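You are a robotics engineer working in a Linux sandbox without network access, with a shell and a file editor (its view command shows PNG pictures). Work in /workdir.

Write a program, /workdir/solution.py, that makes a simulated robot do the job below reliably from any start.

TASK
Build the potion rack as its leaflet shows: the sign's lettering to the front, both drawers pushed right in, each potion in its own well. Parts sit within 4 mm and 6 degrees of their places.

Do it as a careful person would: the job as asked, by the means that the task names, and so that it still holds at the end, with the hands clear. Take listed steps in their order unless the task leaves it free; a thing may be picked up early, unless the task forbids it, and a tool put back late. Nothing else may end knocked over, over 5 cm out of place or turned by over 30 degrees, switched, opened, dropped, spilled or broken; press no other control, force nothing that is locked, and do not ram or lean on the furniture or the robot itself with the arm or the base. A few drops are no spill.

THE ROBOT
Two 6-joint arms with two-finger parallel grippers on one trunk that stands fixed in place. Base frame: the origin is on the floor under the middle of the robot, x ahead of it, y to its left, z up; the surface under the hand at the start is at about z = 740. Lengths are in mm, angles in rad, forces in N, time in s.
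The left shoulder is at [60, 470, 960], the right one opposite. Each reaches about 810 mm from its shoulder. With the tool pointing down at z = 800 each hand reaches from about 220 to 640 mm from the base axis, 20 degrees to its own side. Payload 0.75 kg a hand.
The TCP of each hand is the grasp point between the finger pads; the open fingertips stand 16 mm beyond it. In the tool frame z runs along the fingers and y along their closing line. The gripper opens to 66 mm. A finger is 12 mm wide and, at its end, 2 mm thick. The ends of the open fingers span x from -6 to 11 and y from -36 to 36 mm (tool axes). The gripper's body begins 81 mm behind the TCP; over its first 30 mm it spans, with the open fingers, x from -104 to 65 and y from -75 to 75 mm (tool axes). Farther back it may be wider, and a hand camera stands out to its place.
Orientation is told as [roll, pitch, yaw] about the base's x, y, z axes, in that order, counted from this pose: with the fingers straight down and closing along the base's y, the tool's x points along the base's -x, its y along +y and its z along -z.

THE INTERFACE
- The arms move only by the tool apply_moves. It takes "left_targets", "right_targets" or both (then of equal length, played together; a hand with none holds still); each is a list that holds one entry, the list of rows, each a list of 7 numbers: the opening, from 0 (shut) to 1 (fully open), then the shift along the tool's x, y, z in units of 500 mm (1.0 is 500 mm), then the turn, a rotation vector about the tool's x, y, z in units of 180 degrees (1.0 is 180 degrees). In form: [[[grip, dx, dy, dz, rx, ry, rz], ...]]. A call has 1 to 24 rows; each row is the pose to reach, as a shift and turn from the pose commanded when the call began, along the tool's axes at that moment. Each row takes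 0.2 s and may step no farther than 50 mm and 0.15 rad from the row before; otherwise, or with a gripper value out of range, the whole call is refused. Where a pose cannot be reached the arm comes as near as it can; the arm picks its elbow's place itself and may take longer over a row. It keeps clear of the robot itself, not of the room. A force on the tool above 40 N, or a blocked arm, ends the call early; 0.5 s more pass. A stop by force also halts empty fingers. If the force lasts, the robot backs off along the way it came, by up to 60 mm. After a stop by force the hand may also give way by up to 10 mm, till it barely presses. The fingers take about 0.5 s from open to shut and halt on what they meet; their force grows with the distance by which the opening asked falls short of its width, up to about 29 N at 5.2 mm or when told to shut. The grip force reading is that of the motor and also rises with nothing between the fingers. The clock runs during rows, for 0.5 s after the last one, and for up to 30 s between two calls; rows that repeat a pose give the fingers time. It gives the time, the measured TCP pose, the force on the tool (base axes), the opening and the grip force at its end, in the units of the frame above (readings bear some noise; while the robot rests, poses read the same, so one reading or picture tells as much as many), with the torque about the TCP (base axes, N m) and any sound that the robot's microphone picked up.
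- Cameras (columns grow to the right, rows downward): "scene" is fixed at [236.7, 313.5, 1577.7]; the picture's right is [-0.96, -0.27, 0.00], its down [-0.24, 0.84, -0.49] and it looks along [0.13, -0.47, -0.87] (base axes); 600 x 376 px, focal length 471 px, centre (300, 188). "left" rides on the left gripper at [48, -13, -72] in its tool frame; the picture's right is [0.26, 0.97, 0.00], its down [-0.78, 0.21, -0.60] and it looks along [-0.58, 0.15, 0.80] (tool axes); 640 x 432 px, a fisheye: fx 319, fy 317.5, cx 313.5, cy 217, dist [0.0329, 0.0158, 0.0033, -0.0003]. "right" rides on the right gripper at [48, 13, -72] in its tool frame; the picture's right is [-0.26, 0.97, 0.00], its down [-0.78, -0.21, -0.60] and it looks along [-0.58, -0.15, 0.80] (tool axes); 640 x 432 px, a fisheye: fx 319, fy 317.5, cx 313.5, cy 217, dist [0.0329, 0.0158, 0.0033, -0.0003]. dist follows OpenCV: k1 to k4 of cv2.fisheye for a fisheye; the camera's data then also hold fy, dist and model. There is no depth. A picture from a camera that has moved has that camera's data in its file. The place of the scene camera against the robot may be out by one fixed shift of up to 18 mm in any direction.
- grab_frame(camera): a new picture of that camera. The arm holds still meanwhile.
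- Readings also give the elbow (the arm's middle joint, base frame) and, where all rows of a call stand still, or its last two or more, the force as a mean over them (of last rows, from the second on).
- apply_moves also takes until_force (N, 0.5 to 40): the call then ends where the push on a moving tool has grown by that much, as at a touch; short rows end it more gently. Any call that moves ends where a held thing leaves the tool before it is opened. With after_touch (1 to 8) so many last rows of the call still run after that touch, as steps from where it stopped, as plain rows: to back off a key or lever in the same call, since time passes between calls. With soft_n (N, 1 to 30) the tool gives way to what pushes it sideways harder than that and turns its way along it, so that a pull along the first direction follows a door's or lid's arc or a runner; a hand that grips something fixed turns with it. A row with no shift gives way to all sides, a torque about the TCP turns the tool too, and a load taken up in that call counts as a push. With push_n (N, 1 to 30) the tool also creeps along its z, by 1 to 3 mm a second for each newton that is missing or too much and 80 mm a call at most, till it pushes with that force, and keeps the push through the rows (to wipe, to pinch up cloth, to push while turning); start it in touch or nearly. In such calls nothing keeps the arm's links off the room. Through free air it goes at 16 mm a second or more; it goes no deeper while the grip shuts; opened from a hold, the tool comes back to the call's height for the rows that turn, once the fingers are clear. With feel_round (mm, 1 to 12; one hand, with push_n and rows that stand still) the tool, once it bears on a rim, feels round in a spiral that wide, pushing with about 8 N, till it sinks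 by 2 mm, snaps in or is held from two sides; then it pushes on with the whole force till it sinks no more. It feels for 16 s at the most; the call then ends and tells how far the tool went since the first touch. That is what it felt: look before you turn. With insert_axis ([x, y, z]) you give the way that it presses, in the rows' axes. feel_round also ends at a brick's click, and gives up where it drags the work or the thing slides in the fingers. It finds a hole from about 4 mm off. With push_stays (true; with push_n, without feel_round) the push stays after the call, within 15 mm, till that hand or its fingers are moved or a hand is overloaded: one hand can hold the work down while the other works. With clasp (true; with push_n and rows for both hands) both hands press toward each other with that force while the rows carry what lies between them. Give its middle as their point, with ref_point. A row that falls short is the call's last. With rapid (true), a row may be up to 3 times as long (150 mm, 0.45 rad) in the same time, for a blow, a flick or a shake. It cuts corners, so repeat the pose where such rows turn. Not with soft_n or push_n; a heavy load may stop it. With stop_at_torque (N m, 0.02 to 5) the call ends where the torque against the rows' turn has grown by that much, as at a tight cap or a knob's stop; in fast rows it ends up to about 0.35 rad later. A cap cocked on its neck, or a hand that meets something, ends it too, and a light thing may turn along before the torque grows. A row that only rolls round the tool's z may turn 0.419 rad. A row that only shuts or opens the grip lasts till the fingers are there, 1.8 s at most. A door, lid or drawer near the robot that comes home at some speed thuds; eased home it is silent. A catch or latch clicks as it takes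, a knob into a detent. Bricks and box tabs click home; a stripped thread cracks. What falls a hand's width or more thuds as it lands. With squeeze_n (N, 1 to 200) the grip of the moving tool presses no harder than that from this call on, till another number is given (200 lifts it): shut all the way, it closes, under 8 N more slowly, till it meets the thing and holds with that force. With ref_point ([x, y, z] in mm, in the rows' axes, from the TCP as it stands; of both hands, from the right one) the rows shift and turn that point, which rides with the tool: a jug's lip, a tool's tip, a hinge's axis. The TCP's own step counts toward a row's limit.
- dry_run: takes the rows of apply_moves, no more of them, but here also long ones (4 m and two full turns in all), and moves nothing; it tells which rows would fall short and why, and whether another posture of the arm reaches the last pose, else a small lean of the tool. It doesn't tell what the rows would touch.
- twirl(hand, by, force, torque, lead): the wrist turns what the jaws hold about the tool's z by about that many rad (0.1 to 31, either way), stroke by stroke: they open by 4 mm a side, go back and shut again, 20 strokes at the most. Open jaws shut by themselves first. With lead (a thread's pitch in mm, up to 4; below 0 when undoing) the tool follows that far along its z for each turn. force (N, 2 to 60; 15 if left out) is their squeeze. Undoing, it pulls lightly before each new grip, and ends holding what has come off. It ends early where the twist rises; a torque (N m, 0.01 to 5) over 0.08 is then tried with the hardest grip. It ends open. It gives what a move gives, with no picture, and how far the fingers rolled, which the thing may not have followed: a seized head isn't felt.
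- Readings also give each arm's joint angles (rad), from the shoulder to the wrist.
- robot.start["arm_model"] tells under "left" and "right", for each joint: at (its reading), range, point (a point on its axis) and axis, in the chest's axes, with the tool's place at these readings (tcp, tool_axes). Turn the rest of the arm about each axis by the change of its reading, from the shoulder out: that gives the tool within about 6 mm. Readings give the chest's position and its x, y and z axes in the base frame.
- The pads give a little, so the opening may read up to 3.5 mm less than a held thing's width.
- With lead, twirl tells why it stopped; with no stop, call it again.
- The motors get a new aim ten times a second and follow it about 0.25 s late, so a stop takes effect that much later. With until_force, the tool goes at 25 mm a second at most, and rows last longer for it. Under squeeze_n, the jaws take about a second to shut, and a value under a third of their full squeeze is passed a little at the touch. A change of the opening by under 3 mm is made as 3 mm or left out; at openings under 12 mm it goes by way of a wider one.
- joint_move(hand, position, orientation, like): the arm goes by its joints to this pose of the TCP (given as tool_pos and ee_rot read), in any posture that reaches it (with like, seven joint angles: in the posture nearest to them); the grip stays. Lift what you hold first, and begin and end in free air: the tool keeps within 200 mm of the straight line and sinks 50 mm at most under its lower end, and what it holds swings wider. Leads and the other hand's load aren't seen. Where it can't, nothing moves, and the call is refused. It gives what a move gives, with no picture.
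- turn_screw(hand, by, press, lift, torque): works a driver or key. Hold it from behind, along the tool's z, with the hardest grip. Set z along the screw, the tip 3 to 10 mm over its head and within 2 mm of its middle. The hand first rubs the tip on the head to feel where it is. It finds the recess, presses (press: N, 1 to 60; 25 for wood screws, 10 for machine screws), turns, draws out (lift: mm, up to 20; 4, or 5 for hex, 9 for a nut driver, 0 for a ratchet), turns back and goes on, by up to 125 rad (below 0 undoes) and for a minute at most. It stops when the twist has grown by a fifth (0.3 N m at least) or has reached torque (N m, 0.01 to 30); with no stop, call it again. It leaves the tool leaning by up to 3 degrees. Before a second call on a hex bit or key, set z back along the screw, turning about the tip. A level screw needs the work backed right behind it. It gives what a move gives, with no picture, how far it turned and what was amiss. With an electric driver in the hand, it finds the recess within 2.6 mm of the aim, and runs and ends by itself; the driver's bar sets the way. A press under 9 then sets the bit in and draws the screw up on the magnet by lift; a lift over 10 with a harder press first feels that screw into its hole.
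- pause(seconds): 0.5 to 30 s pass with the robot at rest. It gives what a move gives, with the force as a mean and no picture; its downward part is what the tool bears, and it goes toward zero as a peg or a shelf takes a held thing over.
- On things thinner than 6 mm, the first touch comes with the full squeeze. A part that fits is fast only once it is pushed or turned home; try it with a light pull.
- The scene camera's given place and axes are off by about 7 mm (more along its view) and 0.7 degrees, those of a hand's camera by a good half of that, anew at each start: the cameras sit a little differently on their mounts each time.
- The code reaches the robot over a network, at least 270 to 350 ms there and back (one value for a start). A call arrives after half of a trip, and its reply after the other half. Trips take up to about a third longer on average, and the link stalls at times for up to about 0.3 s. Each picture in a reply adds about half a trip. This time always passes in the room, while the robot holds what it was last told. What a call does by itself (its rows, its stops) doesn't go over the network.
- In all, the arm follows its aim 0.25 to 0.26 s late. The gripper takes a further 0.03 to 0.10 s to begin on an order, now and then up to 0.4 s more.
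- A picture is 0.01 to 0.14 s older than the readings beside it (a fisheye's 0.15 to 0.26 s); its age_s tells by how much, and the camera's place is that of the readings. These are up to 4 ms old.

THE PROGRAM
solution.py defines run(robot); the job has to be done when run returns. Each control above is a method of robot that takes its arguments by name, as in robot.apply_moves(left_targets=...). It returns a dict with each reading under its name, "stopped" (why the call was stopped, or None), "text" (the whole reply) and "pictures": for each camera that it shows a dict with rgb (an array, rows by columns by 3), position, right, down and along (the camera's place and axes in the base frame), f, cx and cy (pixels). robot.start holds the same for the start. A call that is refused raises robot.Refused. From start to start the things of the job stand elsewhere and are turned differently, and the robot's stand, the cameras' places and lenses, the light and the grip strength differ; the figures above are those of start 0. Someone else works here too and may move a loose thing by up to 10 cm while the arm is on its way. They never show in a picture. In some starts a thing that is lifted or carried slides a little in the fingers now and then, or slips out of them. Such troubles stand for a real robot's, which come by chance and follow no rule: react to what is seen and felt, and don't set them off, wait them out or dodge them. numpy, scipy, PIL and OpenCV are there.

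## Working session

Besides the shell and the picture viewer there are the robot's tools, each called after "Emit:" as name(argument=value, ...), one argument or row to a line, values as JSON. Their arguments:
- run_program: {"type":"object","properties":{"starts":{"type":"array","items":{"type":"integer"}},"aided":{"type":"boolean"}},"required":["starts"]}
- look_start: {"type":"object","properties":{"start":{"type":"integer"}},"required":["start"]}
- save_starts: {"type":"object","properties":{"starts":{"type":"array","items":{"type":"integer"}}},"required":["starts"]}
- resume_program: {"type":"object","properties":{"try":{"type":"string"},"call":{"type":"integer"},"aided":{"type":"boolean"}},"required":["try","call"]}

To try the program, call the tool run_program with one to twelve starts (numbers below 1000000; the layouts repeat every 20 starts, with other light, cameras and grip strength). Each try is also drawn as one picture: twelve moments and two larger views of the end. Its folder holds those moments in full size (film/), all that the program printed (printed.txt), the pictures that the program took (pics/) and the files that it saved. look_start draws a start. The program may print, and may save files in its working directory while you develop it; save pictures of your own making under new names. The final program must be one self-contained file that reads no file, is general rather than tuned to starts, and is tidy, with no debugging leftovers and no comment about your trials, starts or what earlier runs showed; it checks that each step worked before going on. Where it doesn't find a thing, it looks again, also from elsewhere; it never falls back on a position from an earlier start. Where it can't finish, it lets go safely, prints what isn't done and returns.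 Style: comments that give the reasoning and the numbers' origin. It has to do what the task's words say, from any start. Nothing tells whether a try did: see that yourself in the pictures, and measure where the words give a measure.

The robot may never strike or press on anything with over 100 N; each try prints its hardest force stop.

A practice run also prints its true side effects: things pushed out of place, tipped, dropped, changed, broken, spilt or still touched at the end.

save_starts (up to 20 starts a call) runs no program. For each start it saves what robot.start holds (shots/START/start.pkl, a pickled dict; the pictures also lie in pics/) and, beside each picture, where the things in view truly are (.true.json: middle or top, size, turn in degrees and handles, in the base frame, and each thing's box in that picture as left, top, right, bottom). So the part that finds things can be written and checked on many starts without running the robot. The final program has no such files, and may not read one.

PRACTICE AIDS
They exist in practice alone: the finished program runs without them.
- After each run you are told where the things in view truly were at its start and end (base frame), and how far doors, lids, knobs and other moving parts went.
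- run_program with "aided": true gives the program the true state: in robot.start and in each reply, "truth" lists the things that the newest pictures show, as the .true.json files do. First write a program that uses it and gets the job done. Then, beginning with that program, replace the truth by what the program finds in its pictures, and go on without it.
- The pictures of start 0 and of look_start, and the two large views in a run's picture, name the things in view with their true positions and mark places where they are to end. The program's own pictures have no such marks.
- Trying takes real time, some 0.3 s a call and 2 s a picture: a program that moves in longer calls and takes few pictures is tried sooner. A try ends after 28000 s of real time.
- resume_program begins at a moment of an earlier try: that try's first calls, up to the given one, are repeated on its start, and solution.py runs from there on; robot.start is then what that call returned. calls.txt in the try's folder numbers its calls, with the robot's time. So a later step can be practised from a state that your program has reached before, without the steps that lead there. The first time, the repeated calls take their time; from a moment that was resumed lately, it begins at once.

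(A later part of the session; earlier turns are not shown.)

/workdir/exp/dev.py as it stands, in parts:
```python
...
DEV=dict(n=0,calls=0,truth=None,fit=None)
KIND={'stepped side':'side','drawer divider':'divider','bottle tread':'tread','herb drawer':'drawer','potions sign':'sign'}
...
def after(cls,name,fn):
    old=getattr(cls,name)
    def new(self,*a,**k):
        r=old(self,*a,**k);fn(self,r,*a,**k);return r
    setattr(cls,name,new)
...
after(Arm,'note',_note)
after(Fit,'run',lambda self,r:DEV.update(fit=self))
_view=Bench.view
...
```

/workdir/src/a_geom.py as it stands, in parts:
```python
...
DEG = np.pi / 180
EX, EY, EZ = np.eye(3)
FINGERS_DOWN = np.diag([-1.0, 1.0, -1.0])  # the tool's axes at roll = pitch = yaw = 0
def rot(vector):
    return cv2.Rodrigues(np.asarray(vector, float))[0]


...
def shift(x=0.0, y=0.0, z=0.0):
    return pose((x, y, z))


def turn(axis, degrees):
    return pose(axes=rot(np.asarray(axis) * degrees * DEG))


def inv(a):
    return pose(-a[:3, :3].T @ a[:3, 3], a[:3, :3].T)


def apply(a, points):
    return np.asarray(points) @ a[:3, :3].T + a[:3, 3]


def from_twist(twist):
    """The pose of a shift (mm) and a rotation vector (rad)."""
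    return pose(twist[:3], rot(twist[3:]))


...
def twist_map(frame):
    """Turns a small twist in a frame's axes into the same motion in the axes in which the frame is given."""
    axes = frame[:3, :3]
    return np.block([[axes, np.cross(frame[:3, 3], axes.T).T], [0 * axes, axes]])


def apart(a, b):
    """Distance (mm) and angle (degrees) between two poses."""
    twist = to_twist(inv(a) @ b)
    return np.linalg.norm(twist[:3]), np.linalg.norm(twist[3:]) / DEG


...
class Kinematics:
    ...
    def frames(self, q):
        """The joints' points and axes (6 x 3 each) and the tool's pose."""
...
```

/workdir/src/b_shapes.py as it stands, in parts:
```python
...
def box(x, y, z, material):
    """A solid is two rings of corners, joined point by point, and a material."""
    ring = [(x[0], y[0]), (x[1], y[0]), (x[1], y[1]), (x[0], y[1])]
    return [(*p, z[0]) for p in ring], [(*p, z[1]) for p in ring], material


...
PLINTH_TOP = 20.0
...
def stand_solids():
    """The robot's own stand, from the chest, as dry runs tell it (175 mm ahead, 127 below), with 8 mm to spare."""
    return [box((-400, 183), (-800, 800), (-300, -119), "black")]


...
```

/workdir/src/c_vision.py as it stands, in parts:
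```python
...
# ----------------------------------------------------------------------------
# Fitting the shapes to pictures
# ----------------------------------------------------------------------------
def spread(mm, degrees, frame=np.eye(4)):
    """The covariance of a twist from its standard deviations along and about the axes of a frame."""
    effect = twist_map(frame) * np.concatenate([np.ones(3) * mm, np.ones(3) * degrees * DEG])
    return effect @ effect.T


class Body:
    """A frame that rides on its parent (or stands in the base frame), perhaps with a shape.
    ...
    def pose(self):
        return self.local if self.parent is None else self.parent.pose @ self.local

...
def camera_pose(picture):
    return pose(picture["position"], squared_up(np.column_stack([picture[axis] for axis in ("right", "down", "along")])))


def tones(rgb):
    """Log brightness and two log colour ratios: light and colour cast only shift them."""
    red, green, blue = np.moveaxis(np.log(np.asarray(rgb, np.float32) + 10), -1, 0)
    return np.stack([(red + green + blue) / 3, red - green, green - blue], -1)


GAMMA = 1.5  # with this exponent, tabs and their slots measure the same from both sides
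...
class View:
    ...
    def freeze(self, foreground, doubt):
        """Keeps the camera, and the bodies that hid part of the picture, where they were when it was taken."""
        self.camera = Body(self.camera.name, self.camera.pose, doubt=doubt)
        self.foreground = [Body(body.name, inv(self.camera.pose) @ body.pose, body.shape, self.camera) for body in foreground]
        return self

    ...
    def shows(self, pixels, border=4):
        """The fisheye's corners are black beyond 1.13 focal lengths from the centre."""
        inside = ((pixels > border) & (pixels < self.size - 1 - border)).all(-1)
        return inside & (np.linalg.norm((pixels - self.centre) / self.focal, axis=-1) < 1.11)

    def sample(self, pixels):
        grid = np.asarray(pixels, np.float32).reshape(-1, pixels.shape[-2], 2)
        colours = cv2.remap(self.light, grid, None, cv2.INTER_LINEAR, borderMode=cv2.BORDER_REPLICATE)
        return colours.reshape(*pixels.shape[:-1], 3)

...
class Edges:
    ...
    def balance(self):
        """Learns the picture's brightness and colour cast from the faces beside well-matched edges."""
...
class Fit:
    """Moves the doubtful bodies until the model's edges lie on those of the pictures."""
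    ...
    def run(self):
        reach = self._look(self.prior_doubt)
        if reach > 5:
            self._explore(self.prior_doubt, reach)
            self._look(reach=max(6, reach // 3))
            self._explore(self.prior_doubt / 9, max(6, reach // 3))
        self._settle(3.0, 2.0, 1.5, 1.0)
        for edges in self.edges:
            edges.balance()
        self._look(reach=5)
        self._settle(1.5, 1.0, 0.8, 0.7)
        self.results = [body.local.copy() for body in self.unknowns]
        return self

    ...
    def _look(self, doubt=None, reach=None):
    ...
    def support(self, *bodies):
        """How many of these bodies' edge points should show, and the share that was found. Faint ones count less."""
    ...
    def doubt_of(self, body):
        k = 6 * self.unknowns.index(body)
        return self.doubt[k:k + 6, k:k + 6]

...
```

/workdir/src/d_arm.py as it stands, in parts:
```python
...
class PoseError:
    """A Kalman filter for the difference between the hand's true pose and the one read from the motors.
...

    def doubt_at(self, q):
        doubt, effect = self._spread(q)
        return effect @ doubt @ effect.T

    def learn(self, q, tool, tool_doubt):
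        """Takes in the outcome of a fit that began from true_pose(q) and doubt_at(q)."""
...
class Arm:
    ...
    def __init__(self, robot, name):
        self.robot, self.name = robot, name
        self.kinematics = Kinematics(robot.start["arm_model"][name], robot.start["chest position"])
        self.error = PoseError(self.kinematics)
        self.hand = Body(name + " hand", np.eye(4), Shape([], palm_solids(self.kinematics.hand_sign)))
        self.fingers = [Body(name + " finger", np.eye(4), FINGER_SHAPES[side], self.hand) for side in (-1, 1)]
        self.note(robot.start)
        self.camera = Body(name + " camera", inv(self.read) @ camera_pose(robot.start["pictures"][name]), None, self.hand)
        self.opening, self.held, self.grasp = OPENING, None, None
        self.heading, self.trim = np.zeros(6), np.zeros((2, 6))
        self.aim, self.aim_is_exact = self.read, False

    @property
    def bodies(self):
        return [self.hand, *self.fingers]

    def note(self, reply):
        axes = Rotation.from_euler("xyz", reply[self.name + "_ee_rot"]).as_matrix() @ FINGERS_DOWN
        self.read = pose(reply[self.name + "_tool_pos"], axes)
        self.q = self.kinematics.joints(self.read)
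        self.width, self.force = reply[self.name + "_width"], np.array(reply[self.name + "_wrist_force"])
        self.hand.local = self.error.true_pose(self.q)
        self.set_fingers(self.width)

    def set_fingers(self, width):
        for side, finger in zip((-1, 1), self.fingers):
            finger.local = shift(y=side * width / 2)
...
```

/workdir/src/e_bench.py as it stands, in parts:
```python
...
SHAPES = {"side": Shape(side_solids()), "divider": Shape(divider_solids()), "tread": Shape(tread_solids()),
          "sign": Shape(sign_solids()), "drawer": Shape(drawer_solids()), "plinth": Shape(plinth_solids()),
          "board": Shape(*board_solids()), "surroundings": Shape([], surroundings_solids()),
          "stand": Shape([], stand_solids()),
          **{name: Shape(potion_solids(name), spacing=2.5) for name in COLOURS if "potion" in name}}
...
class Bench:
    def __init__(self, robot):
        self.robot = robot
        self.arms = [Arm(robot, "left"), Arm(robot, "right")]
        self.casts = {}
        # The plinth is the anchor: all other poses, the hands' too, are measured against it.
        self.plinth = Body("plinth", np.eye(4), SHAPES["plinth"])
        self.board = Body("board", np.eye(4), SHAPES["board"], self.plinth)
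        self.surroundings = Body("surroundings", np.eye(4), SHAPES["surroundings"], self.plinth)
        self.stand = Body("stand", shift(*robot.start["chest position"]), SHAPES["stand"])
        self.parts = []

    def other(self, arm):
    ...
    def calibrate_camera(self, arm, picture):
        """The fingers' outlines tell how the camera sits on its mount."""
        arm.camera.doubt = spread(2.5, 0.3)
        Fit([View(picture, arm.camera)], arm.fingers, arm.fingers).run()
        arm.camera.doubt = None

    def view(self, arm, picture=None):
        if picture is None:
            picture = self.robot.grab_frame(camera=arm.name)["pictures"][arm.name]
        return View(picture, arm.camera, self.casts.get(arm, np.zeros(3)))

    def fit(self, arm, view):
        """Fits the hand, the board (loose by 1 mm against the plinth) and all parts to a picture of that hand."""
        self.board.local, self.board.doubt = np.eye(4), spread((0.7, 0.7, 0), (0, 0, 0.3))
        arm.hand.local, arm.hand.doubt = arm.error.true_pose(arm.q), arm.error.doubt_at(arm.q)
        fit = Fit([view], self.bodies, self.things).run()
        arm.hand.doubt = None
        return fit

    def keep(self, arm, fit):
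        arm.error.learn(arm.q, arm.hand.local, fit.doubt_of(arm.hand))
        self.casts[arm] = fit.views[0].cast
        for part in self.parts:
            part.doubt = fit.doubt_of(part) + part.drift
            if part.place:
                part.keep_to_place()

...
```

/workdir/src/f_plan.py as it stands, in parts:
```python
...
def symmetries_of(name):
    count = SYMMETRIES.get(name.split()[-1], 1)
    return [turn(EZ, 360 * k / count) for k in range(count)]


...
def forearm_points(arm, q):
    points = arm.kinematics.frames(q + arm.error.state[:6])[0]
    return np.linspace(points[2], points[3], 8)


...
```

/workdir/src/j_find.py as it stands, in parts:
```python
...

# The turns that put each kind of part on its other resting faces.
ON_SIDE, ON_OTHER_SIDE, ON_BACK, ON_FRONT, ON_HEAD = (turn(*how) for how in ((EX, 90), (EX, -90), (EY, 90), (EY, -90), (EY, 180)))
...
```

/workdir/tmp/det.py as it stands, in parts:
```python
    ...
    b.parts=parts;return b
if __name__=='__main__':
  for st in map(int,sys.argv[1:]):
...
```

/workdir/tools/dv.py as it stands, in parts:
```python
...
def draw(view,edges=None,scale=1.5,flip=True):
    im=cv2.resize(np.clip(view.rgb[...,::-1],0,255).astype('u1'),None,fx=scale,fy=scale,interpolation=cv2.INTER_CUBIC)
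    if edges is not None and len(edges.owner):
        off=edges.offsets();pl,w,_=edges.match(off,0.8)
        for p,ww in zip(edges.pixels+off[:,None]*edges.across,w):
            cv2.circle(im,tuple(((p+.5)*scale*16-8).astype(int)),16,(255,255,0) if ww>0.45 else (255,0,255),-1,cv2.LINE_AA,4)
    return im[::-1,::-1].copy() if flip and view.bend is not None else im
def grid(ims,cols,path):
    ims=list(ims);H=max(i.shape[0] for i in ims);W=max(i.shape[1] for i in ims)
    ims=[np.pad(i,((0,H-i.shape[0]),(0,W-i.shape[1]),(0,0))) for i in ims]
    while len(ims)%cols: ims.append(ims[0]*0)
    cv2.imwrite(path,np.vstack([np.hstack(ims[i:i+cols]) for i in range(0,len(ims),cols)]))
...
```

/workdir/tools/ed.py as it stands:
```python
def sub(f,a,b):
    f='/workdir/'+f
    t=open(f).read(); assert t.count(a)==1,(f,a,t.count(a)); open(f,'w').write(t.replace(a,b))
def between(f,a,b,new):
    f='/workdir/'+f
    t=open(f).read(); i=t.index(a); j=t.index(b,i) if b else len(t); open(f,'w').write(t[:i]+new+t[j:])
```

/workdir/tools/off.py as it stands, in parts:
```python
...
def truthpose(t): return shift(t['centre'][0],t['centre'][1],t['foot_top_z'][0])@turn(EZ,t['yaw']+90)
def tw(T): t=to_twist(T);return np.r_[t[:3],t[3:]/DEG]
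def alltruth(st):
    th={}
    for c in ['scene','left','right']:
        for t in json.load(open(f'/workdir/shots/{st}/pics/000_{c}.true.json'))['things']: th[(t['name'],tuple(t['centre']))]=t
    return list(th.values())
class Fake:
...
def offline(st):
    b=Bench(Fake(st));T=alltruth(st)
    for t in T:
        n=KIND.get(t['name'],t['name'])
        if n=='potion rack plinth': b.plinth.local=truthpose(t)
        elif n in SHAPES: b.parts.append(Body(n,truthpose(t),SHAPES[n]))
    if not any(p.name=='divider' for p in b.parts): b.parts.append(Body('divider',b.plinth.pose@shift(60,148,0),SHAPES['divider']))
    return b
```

View /workdir/tmp/o.png

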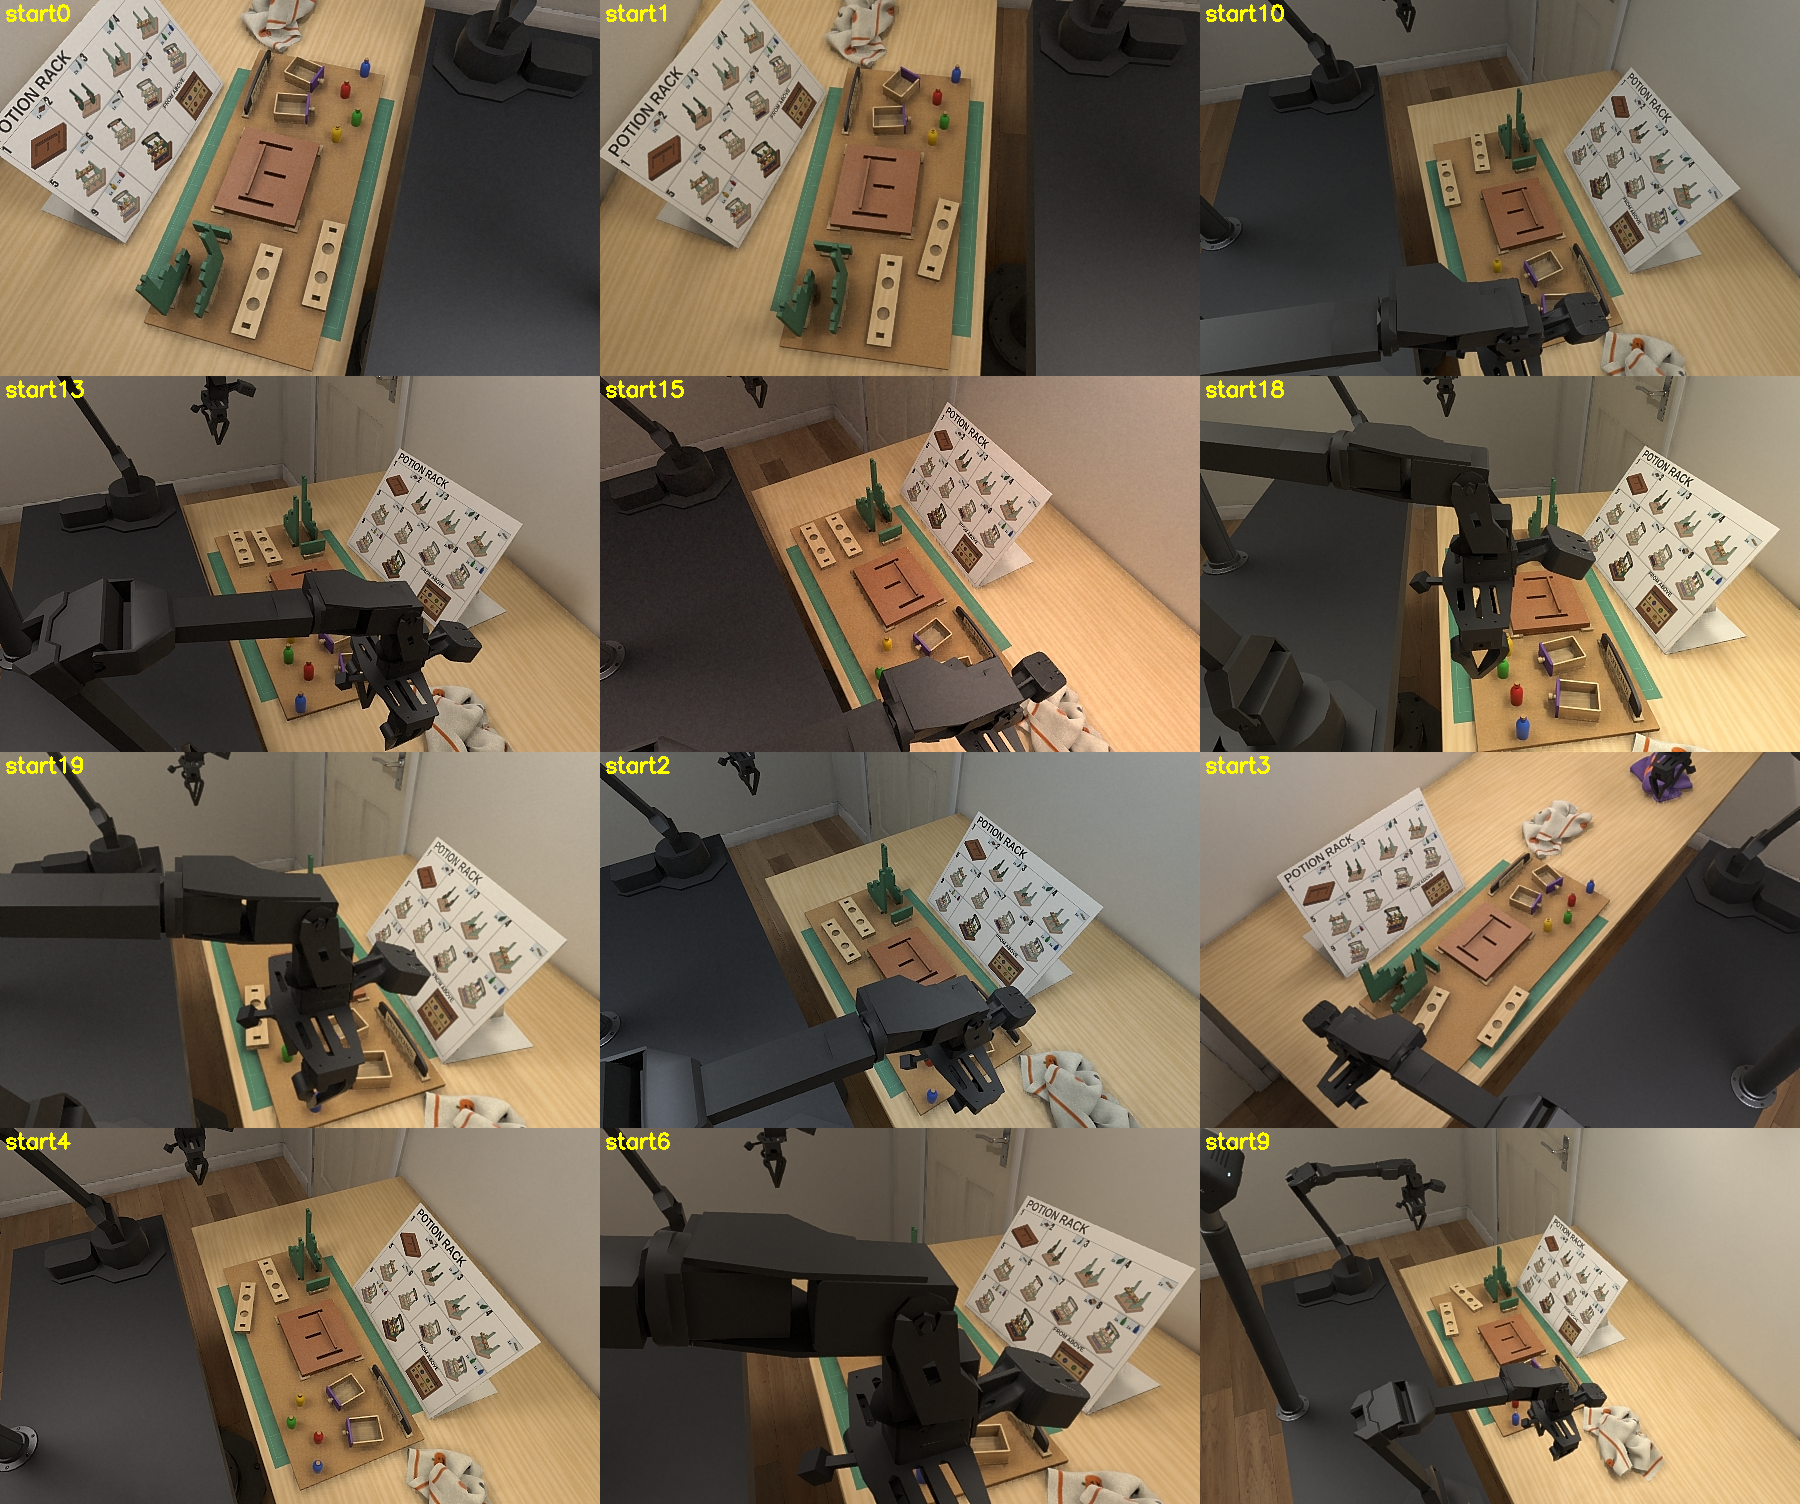

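```bash
cd /workdir; cat > tmp/sv.py <<'E'
from off import *
from dv import draw,grid
ims=[]
for st in range(20):
    s=Fake(st).start
    im=cv2.resize(s['pictures']['scene']['rgb'][...,::-1],None,fx=.66,fy=.66,interpolation=cv2.INTER_AREA);cv2.putText(im,str(st),(5,20),0,0.7,(0,255,255),2);ims.append(im)
    print(st,np.array(s['left_tool_pos']).round(),np.array(s['right_tool_pos']).round(),np.array(s['chest position']).round())
grid(ims,5,'tmp/o.png')
E
./py tmp/sv.py
```

```text
0 [ 337.  107. 1002.] [ 316. -161. 1040.] [ -0.  -0. 960.]
1 [ 312.  168. 1064.] [ 331. -127. 1009.] [  0.   0. 960.]
2 [ 280.   77. 1090.] [ 268. -110. 1068.] [  0.   0. 960.]
3 [ 346.  236. 1094.] [ 343.  -87. 1018.] [ -0.  -0. 960.]
4 [ 365.  376. 1008.] [353. -19. 963.] [ -0.   0. 960.]
5 [ 391.  362. 1049.] [ 347.  -70. 1031.] [ -0.   0. 960.]
6 [ 397.  305. 1032.] [341. -95. 993.] [  0.   0. 960.]
7 [ 368.  324. 1079.] [287. -37. 998.] [ -0.  -0. 960.]
8 [ 327.  136. 1015.] [ 381. -171.  991.] [ -0.   0. 960.]
9 [420. 332. 996.] [349. -57. 964.] [ -0.   0. 960.]
10 [374. 187. 988.] [ 273.  -97. 1069.] [ -0.  -0. 960.]
11 [ 364.  206. 1021.] [ 286.  -48. 1036.] [  0.   0. 960.]
12 [ 364.  206. 1041.] [ 331. -127. 1035.] [ -0.  -0. 960.]
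13 [327. 366. 988.] [ 289.  -19. 1000.] [ -0.   0. 960.]
14 [373. 189. 991.] [ 334. -118. 1020.] [  0.   0. 960.]
15 [ 322.  148. 1027.] [ 273.  -96. 1078.] [ -0.   0. 960.]
16 [ 361.  212. 1051.] [ 347.  -69. 1006.] [ -0.  -0. 960.]
17 [ 414.  254. 1012.] [ 343.  -90. 1013.] [ -0.  -0. 960.]
18 [390. 151. 964.] [ 324. -143. 1052.] [ -0.  -0. 960.]
19 [ 369.  197. 1033.] [ 276.  -88. 1054.] [  0.   0. 960.]
```

View /workdir/tmp/o.png

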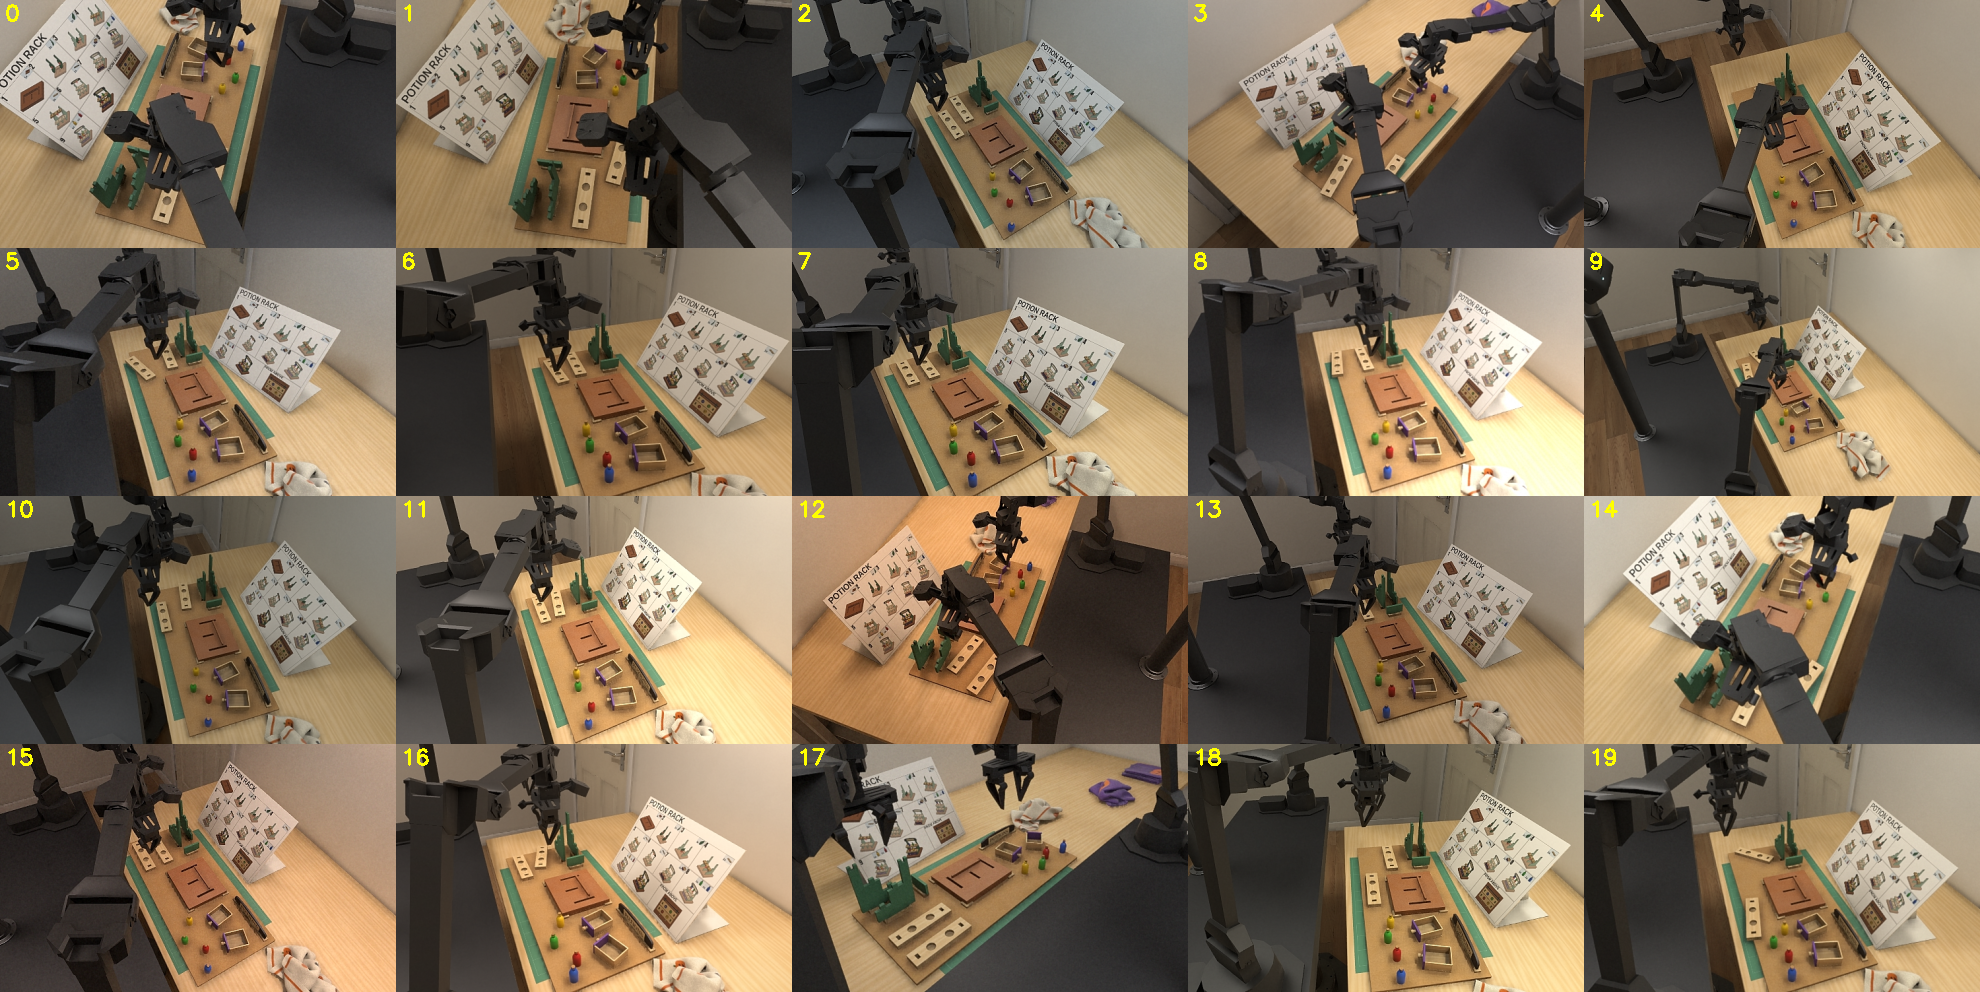

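```bash
cd /workdir; cat > tmp/pl.py <<'E'
from off import *
from dv import draw,grid
BOARD_LEVEL=749.
def plinth_guess(view):
    cells=np.stack([*np.mgrid[200:800:5,-450:450:5],np.full((120,180),BOARD_LEVEL+PLINTH_TOP)],-1)
    pixels=view.pixels(cells);tone=tones(view.sample(pixels)**(1/GAMMA))
    shown=view.shows(pixels)
    shown&=tone[...,0]>np.percentile(tone[shown][:,0],75)-0.7
    red=tone[...,1]-tone[...,2];red=np.clip(red-np.median(red[shown]),-0.15,0.3)*shown
    best=-np.inf,None
    for yaw in range(-45,46,3):
        x,y,_=np.abs(np.moveaxis(np.stack([*np.mgrid[-170:171:5,-170:171:5],np.zeros((69,69))],-1)@rot(EZ*yaw*DEG),-1,0))
        out=np.maximum(x-80,y-95)
        (a,n),(b,m)=([cv2.filter2D(im.astype('f4'),-1,k.astype('f4'),borderType=cv2.BORDER_CONSTANT) for im in(red,shown)] for k in(out<0,(out>0)&(out<30)))
        n,m=n+1,m+1
        score=(a/n-b/m)*np.sqrt(n*m/(n+m))
        k=np.unravel_index(score.argmax(),score.shape)
        if score[k]>best[0]: best=score[k],shift(*cells[k][:2],BOARD_LEVEL)@turn(EZ,yaw)
    return best,red
ims=[]
for st in range(20):
    b=Bench(Fake(st));P=[truthpose(t) for t in alltruth(st) if t['name']=='potion rack plinth'][0];s=f'{st:2d}'
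    for a in b.arms:
        pic=b.robot.start['pictures'][a.name];b.calibrate_camera(a,pic);v=b.view(a,pic);t=time.time()
        (sc,w),red=plinth_guess(v);s+=f'  {a.name} {sc:.1f} {tw(inv(P)@w)[[0,1,5]].round()}'.ljust(36)
        ims.append(np.clip(red*500+100,0,255).astype('u1')[::-1,::-1,None].repeat(3,2))
    print(s)
grid(ims,8,'tmp/o.png')
E
./py tmp/pl.py
```

```text
 0  left 2.7 [ -3. -15.   3.]           right 3.9 [ 17. -15.  -3.]        
 1  left 2.7 [-3. 20.  6.]              right 4.1 [-8. 10.  3.]           
 2  left 2.6 [232. 125.   3.]           right 4.1 [ 2. 15. -3.]           
 3  left 3.3 [-3.  5.  3.]              right 3.7 [-18.   0.   3.]        
 4  left 2.7 [-8. 30.  3.]              right 3.5 [  2. -15.   3.]        
 5  left 3.3 [-38.  35.   3.]           right 3.9 [ -3. -15.   6.]        
 6  left 3.3 [-13.  25.  -3.]           right 3.3 [ -3. -15.  -3.]        
 7  left 3.6 [-3. 15.  6.]              right 3.9 [  7. -25.   3.]        
 8  left 2.2 [-28.  15.  -3.]           right 4.2 [-3. 10.  3.]           
 9  left 2.0 [-3.  5. -3.]              right 3.0 [7. 0. 3.]              
10  left 2.9 [-28.  20.  -6.]           right 3.4 [42.  5. -3.]           
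11  left 3.4 [7. 5. 0.]                 right 4.1 [ 22. -30.   3.]        
12  left 3.6 [-8. 20.  6.]              right 4.0 [ 7. -5.  3.]           
13  left 2.6 [ 2. 30.  3.]              right 3.7 [ -3. -10.  -3.]        
14  left 3.1 [-8. 30.  3.]              right 4.0 [ 2.  0. -3.]           
15  left 3.6 [-13.  15.   3.]           right 4.6 [-13. -30.  -3.]        
16  left 3.4 [  2. -25.   3.]           right 4.3 [-3. -5.  6.]           
17  left 3.5 [27. -5. 12.]              right 3.8 [12.  0.  3.]           
18  left 2.4 [ 2. 30.  3.]              right 4.2 [ 17. -25.  -3.]        
19  left 3.2 [-13.   5.   3.]           right 3.9 [ 2.  5. -3.]           
```

View /workdir/tmp/o.png

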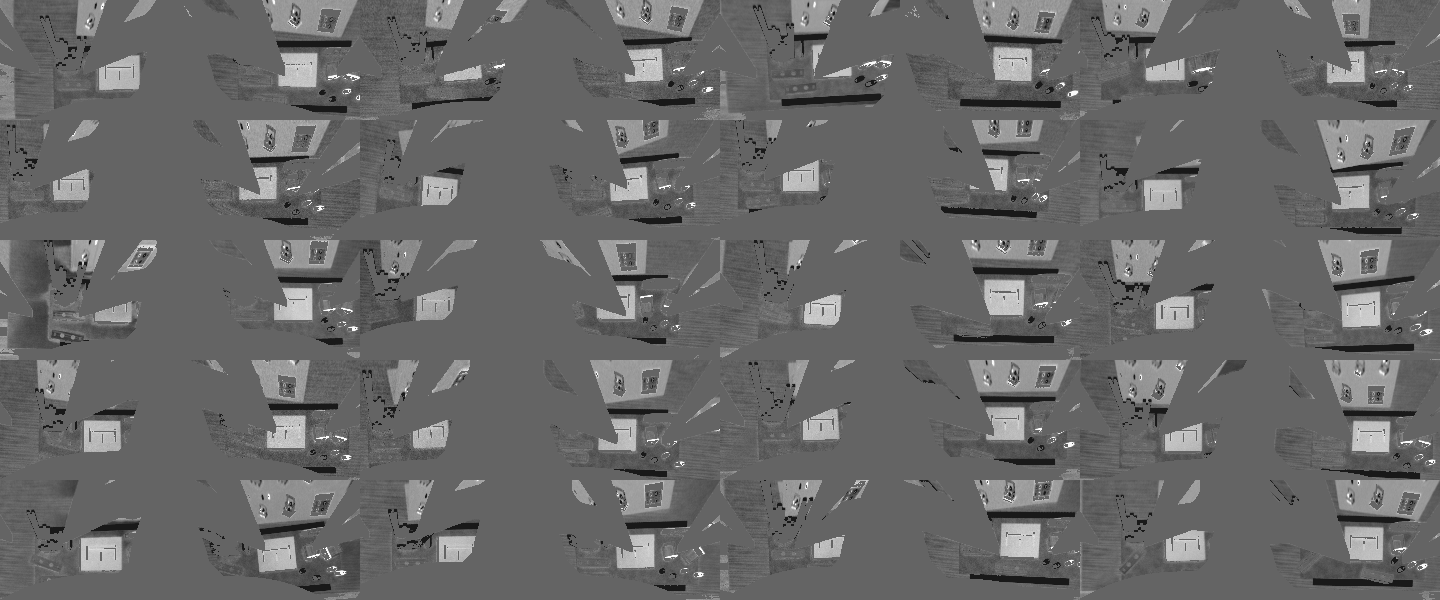

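```bash
cd /workdir
./py - <<'E'
from ed import *
sub('src/d_arm.py','''    def doubt_at(self, q):''','''    def unanchor(self, anchor):
        """Allows for the anchor's own error. To the arm, that is a turn of its waist and a shift of its shoulder."""
        effect = np.zeros((21, 3))
        effect[12:15] = np.column_stack([EX, EY, np.cross(EZ, self.kinematics.shoulder - anchor)])
        effect[0, 2] = self.kinematics.hand_sign
        self.doubt = self.doubt + effect @ np.diag([25, 25, 5 * DEG]) ** 2 @ effect.T

    def doubt_at(self, q):''')
sub('src/b_shapes.py','''    """The robot's own stand, from the chest, as dry runs tell it (175 mm ahead, 127 below), with 8 mm to spare."""
    return [box((-400, 183), (-800, 800), (-300, -119), "black")]''','''    """The robot's own stand, from the shoulders, as dry runs tell it (115 mm ahead, 127 below), with 10 mm to spare."""
    return [box((-400, 125), (-800, 800), (-300, -117), "black")]''')
sub('src/e_bench.py','''        self.stand = Body("stand", shift(*robot.start["chest position"]), SHAPES["stand"])
        self.parts = []
''','''        self.parts = []
''')
sub('src/e_bench.py','''    @property
    def things(self):''','''    @property
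    def stand(self):
        left, right = (arm.kinematics.shoulder + arm.error.state[12:15] for arm in self.arms)
        return Body("stand", pose((left + right) / 2, rot(EZ * (right - left)[0] / (left - right)[1])), SHAPES["stand"])

    @property
    def things(self):''')
sub('src/f_plan.py','''    points = arm.kinematics.frames(q + arm.error.state[:6])[0]
''','''    points = arm.kinematics.frames(q + arm.error.state[:6])[0] + arm.error.state[12:15]
''')
E
cat >> src/j_find.py <<'E'


def guess_plinth(view):
    """The plinth is redder than the board round it, in any light. Slides its outline over a plan view in 5 mm cells."""
    cells = np.stack([*np.mgrid[200:800:5, -450:450:5], np.full((120, 180), BOARD_LEVEL + PLINTH_TOP)], -1)
    pixels = view.pixels(cells)
    tone, shown = tones(view.sample(pixels) ** (1 / GAMMA)), view.shows(pixels)
    # Neither the black fingers nor the white leaflet have a say.
    shown &= tone[..., 0] > np.percentile(tone[shown][:, 0], 75) - 0.7
    shown &= tone[..., 1] > np.median(tone[shown][:, 1]) - 0.1
    redness = tone[..., 1] - tone[..., 2]
    redness = np.clip(redness - np.median(redness[shown]), -0.15, 0.3) * shown
    guesses = []
    for yaw in range(-45, 46, 3):
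        around = np.stack([*np.mgrid[-170:171:5, -170:171:5], np.zeros((69, 69))], -1) @ rot(EZ * yaw * DEG)
        outside = (np.abs(around) - SHAPES["plinth"].high)[..., :2].max(-1) - 0.1
        (inner, n), (outer, m) = ([cv2.filter2D(np.float32(image), -1, np.float32(zone), borderType=cv2.BORDER_CONSTANT)
                                   for image in (redness, shown)] for zone in (outside < 0, (outside > 0) & (outside < 30)))
        score = (inner / (n + 1) - outer / (m + 1)) * np.sqrt(np.abs(n * m) / (n + m + 1))
        guesses.append((score.max(), shift(*cells.reshape(-1, 3)[score.argmax(), :2], BOARD_LEVEL) @ turn(EZ, yaw)))
    return max(guesses, key=lambda guess: guess[0])[1]


def see_plinth(bench, arm, view):
    """The plinth's pose by this hand's readings, which may be tilted by their error; None if it isn't in view."""
    guess = guess_plinth(view)
    plinth = Body("plinth", guess, SHAPES["plinth"], doubt=spread((6, 6, 14), (4, 4, 3)))
    board = Body("board", np.eye(4), SHAPES["board"], plinth)
    for _ in range(3):
        fit = Fit([view], [plinth, board, *arm.bodies], [plinth, board]).run()
        count, share = fit.support(plinth)
        if count > 60 and share > 0.7:
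            return plinth.pose
        plinth.doubt = plinth.doubt / 2
    return None
E
sed -i 's/^# The turns that put each kind of part on its other resting faces./BOARD_LEVEL = 749.0  # the task gives the bench as 740 high; the board and the mat under it add 9 mm\n\n&/' src/j_find.py
cat > tmp/pl.py <<'E'
from off import *
from dv import draw,grid
ims=[]
F=[];old=Fit.run
def run(self): F.append(old(self));return self
Fit.run=run
for st in range(20):
    b=Bench(Fake(st));P=[truthpose(t) for t in alltruth(st) if t['name']=='potion rack plinth'][0];s=f'{st:2d}'
    for a in b.arms:
        pic=b.robot.start['pictures'][a.name];b.calibrate_camera(a,pic);v=b.view(a,pic);t=time.time();F.clear()
        w=see_plinth(b,a,v);f=F[-1]
        s+=f' {a.name[0]} {len(F)} {f.support(f.bodies[0])[0]},{f.support(f.bodies[0])[1]:.2f} {f.support(f.bodies[1])[1]:.2f} {None if w is None else tw(inv(P)@w).round().astype(int)}'.ljust(48)
        if w is None: ims.append(draw(v,f.edges[0],1))
    print(s)
if ims: grid(ims,3,'tmp/o.png')
E
./py tmp/pl.py
```

```text
 0 l 1 305,0.99 0.69 [  1 -12  10  -2   0   1]     r 1 240,1.00 0.97 [ 20 -11   2  -2  -3  -1]    
 1 l 1 83,0.98 0.86 [ 2 16 -8  0  3  5]            r 1 239,1.00 0.90 [-5 10 -3  1  0  3]          
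 2 l 1 104,1.00 0.86 [20 16 -4  2 -1  4]           r 1 293,1.00 0.93 [ 0 14  1  2 -1 -1]          
 3 l 1 179,0.99 0.64 [-2  0 -1  0  1  0]           r 1 214,0.99 0.68 [-11   1  -7   0   2   1]    
 4 l 1 287,0.99 0.74 [  2  12 -11   2   1   1]     r 1 171,1.00 0.92 [  5 -11  -4  -2  -1   0]    
 5 l 1 285,1.00 0.82 [-39  12 -19   3   2  -5]     r 1 222,1.00 0.82 [  1 -14  -5  -3   0   3]    
 6 l 1 283,1.00 0.77 [ -2  13 -12   2   1   0]     r 1 173,0.77 0.87 [ 10 -14 -14  -1   0  -3]    
 7 l 1 241,1.00 0.82 [-7  7 -6  1  2  1]           r 1 252,1.00 0.89 [ 12 -25  -6  -4  -1   0]    
 8 l 1 131,0.99 0.64 [-5  5 -7  1  1 -1]           r 1 249,0.99 0.86 [-1 11  0  2  0  1]          
 9 l 1 269,0.99 0.56 [-5 -2 -1  0  0 -1]           r 1 140,1.00 0.88 [ 8 -1  1  0 -2  0]          
10 l 1 303,0.99 0.57 [-23   5 -10   1   2  -4]     r 1 289,1.00 0.80 [23  6 12  0 -4 -1]          
11 l 1 282,1.00 0.67 [ 7  1 -2  1 -1  1]           r 1 286,0.99 0.87 [ 21 -27  -1  -5  -2   2]    
12 l 1 288,1.00 0.79 [-9  9 -8  1  2  0]           r 1 255,1.00 0.87 [10 -3  0 -1 -2  0]          
13 l 1 234,0.99 0.66 [ 15  15 -10   2   1   3]     r 1 192,1.00 0.83 [ 1 -8 -6  0  1 -1]          
14 l 1 302,0.99 0.68 [  4  15 -12   2   2   2]     r 1 267,1.00 0.82 [ 3  2  0  0 -1  0]          
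15 l 1 257,0.96 0.72 [-4  6 -5  1  1 -1]           r 1 284,0.99 0.93 [ -5 -29 -15  -2   2  -2]    
16 l 1 293,1.00 0.67 [ -4 -21  11  -4   0   0]     r 1 274,0.99 0.68 [-1 -5 -3 -2  0  6]          
17 l 1 196,1.00 0.81 [  4 -10   7  -1  -1   0]     r 1 253,0.99 0.85 [14  1 -2 -1 -3  1]          
18 l 1 152,0.91 0.64 [15 11 -8  1  0  3]           r 1 299,1.00 0.95 [ 17 -23   4  -3  -2  -3]    
19 l 1 309,0.99 0.63 [-3 -2 -2 -1  2  1]           r 1 271,1.00 0.84 [ 3  8  1  1 -1 -1]          
```

```bash
cd /workdir; ./py - <<'E'
from ed import *
sub('src/c_vision.py','''    def run(self):
        reach = self._look(self.prior_doubt)''','''    def run(self, balance=False):
        reach = self._look(self.prior_doubt)''')
sub('src/c_vision.py','''        for edges in self.edges:
            edges.balance()''','''        for edges in self.edges * balance:
            edges.balance()''')
sub('src/e_bench.py','fit = Fit([view], self.bodies, self.things).run()','fit = Fit([view], self.bodies, self.things).run(balance=True)')
sub('src/j_find.py','[plinth, board]).run()','[plinth, board]).run(balance=True)')
sub('src/j_find.py','def see_plinth(bench, arm, view):','def see_plinth(arm, view):')
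sub('src/j_find.py','share > 0.7:\n            return plinth.pose','share > 0.85:\n            return plinth.pose')
sub('exp/dev.py',"after(Fit,'run',lambda self,r:DEV.update(fit=self))","after(Fit,'run',lambda self,r,**k:DEV.update(fit=self))")
E
cat > tmp/det2.py <<'E'
from off import *
from dv import draw,grid
def replay(st,use=(1,2,3,4,5,6)):
    views,T,start=pickle.load(open(f'runs/022_start{st}/survey.pkl','rb'))
    class R: pass
    R.start=start;b=Bench(R);out=[]
    def snap(a,v):
        f=b.fit(a,v);b.keep(a,f)
        e=twist_map(inv(a.camera.local));out.append(v.freeze(a.fingers,e@f.doubt_of(a.hand)@e.T+spread(.7,.1)));return f
    for k,a in enumerate(b.arms[::-1]):
        pic=start['pictures'][a.name];b.calibrate_camera(a,pic);v=b.view(a,pic);seen=see_plinth(a,v)
        if k==0: b.plinth.local=shift(*seen[:2,3],BOARD_LEVEL)@turn(EZ,np.arctan2(seen[1,0],seen[0,0])/DEG)
        a.error.unanchor(b.plinth.pose[:3,3]);a.error.learn(a.q,b.plinth.pose@inv(seen)@a.hand.pose,spread(3,.5));snap(a,v)
    s=''
    for k in use:
        n,pic,reply,_=views[k];a=b.arms[n=='right'];a.note(reply);before=a.hand.pose;f=snap(a,b.view(a,pic));s+=f' {f.support(b.plinth)[1]:.2f}/{f.support(b.board)[1]:.2f} {apart(before,a.hand.pose)[0]:.0f},{apart(before,a.hand.pose)[1]:.1f} |'
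    P=[truthpose(t) for t in T if t['name']=='potion rack plinth'][0];M=b.plinth.pose@inv(P)
    print(st,s,tw(inv(M@shift(60,0,960))@b.stand.pose).round(1)[[0,1,2,5]])
    return b,out,[(KIND.get(t['name'],t['name']),M@truthpose(t)) for t in T if KIND.get(t['name'],t['name']) in SHAPES]
def err(n,w,T):
    m=SHAPES[n].middle
    return min([(np.linalg.norm(apply(w,m)-apply(p,m)),min(apart(w@t,p)[1] for t in symmetries_of(n))*('potion' not in n)) for k,p in T if k==n],key=sum)
if __name__=='__main__':
    for st in map(int,sys.argv[1:]): replay(st)
E
./py tmp/det2.py 0 1 2 3 4 6 9 10 13 15 18 19
```

```text
Traceback (most recent call last):
  File "/workdir/tmp/det2.py", line 24, in <module>
    for st in map(int,sys.argv[1:]): replay(st)
                                     ~~~~~~^^^^
  File "/workdir/tmp/det2.py", line 16, in replay
    n,pic,reply,_=views[k];a=b.arms[n=='right'];a.note(reply);before=a.hand.pose;f=snap(a,b.view(a,pic));s+=f' {f.support(b.plinth)[1]:.2f}/{f.support(b.board)[1]:.2f} {apart(before,a.hand.pose)[0]:.0f},{apart(before,a.hand.pose)[1]:.1f} |'
                                                ~~~~~~^^^^^^^
  File "/workdir/src/d_arm.py", line 111, in note
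    axes = Rotation.from_euler("xyz", reply[self.name + "_ee_rot"]).as_matrix() @ FINGERS_DOWN
                                      ~~~~~^^^^^^^^^^^^^^^^^^^^^^^
KeyError: 'left_ee_rot'
```

```bash
cd /workdir; ./py - <<'E'
from ed import *
sub('tmp/det2.py',"a.note(reply);","a.note(fake(a,start,pic));")
sub('tmp/det2.py',"def replay(","""def fake(a,start,pic):
    n=a.name;r0=pose(start[n+'_tool_pos'],Rotation.from_euler('xyz',start[n+'_ee_rot']).as_matrix()@FINGERS_DOWN)
    r=camera_pose(pic)@inv(camera_pose(start['pictures'][n]))@r0
    return {n+'_ee_rot':Rotation.from_matrix(r[:3,:3]@FINGERS_DOWN).as_euler('xyz'),n+'_tool_pos':r[:3,3],n+'_width':66,n+'_wrist_force':[0,0,0]}
def replay(""")
E
./py tmp/det2.py 0 1 2 3 4 6 9 10 13 15 18 19
```

```text
0  0.99/0.78 1,0.1 | 1.00/0.77 2,0.3 | 0.98/0.81 1,0.3 | 0.99/0.85 12,0.5 | 0.99/0.83 1,1.0 | 1.00/0.91 2,0.3 | [ 4.3 -0.7  0.1 -0.2]
1  0.99/0.85 4,0.5 | 1.00/0.74 1,0.6 | 0.99/0.80 2,0.7 | 0.99/0.90 8,0.2 | 0.99/0.91 2,0.6 | 1.00/0.83 1,0.0 | [-3.1  0.8  0.2  0.4]
2  1.00/0.68 3,0.7 | 0.99/0.79 3,0.2 | 0.97/0.83 4,0.6 | 0.98/0.91 1,0.6 | 0.99/0.90 4,0.9 | 0.99/0.90 2,0.2 | [3.3 3.1 0.3 0.2]
3  0.98/0.77 2,0.2 | 0.99/0.68 5,0.3 | 0.99/0.61 2,0.2 | 1.00/0.91 2,0.6 | 1.00/0.95 4,0.9 | 0.99/0.84 1,0.2 | [-4.4  2.4  0.1 -0.2]
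4  0.98/0.81 3,0.2 | 0.99/0.77 3,0.5 | 1.00/0.69 1,0.2 | 1.00/0.96 6,0.3 | 1.00/0.95 4,0.6 | 0.99/0.91 2,0.2 | [-5.2  1.5 -0.2 -0.3]Traceback (most recent call last):
  File "/workdir/tmp/det2.py", line 28, in <module>
    for st in map(int,sys.argv[1:]): replay(st)
                                     ~~~~~~^^^^
  File "/workdir/tmp/det2.py", line 16, in replay
    if k==0: b.plinth.local=shift(*seen[:2,3],BOARD_LEVEL)@turn(EZ,np.arctan2(seen[1,0],seen[0,0])/DEG)
                                   ~~~~^^^^^^
TypeError: 'NoneType' object is not subscriptable
```

```bash
cd /workdir; ./py - <<'E'
from ed import *
between('src/j_find.py','def see_plinth','    return None\n','''def see_plinth(arm, view):
    """The plinth's pose by this hand's readings, which may be tilted by their error; None if it isn't in view."""
    guess, doubt = guess_plinth(view), spread((6, 6, 14), (4, 4, 3))
    for stray in np.zeros(6), *np.random.default_rng(0).multivariate_normal(np.zeros(6), doubt, 5):
        plinth = Body("plinth", guess @ from_twist(stray), SHAPES["plinth"], doubt=doubt)
        board = Body("board", np.eye(4), SHAPES["board"], plinth)
        count, share = Fit([view], [plinth, board, *arm.bodies], [plinth, board]).run(balance=True).support(plinth)
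        if count > 60 and share > 0.85:
            return plinth.pose
''')
E
tail -14 src/j_find.py; ./py tmp/det2.py 6 9 10 13 15 18 19
```

```text
        guesses.append((score.max(), shift(*cells.reshape(-1, 3)[score.argmax(), :2], BOARD_LEVEL) @ turn(EZ, yaw)))
    return max(guesses, key=lambda guess: guess[0])[1]


def see_plinth(arm, view):
    """The plinth's pose by this hand's readings, which may be tilted by their error; None if it isn't in view."""
    guess, doubt = guess_plinth(view), spread((6, 6, 14), (4, 4, 3))
    for stray in np.zeros(6), *np.random.default_rng(0).multivariate_normal(np.zeros(6), doubt, 5):
        plinth = Body("plinth", guess @ from_twist(stray), SHAPES["plinth"], doubt=doubt)
        board = Body("board", np.eye(4), SHAPES["board"], plinth)
        count, share = Fit([view], [plinth, board, *arm.bodies], [plinth, board]).run(balance=True).support(plinth)
        if count > 60 and share > 0.85:
            return plinth.pose
    return NoneTraceback (most recent call last):
  File "/workdir/tmp/det2.py", line 28, in <module>
    for st in map(int,sys.argv[1:]): replay(st)
                                     ~~~~~~^^^^
  File "/workdir/tmp/det2.py", line 16, in replay
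    if k==0: b.plinth.local=shift(*seen[:2,3],BOARD_LEVEL)@turn(EZ,np.arctan2(seen[1,0],seen[0,0])/DEG)
                                   ~~~~^^^^^^
TypeError: 'NoneType' object is not subscriptable
```

```bash
cd /workdir; cat > tmp/pl.py <<'E'
from off import *
from dv import draw,grid
ims=[]
F=[];old=Fit.run
def run(self,**k): old(self,**k);ims.append(draw(self.views[0],self.edges[0],1.4));print(self.support(self.bodies[0]),self.support(self.bodies[1]),self.views[0].cast);return self
b=Bench(Fake(6));a=b.arms[1];pic=b.robot.start['pictures'][a.name];b.calibrate_camera(a,pic);v=b.view(a,pic)
Fit.run=run
print(see_plinth(a,v))
grid(ims[:2],2,'tmp/o.png')
E
./py tmp/pl.py
```

```text
(173, np.float64(0.770931104468718)) (165, np.float64(0.8666666666666667)) [-0.05 -0.03 -0.02]
(171, np.float64(0.7727572864208486)) (164, np.float64(0.8841463414634146)) [-0.05 -0.03 -0.02]
(172, np.float64(0.7713796009117344)) (164, np.float64(0.8719512195121951)) [-0.05 -0.03 -0.02]
(172, np.float64(0.7713794556396147)) (164, np.float64(0.8719512195121951)) [-0.05 -0.03 -0.02]
(171, np.float64(0.7785962978615798)) (164, np.float64(0.8841463414634146)) [-0.05 -0.03 -0.03]
(171, np.float64(0.7727573350394984)) (164, np.float64(0.8780487804878049)) [-0.05 -0.03 -0.02]
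None
```

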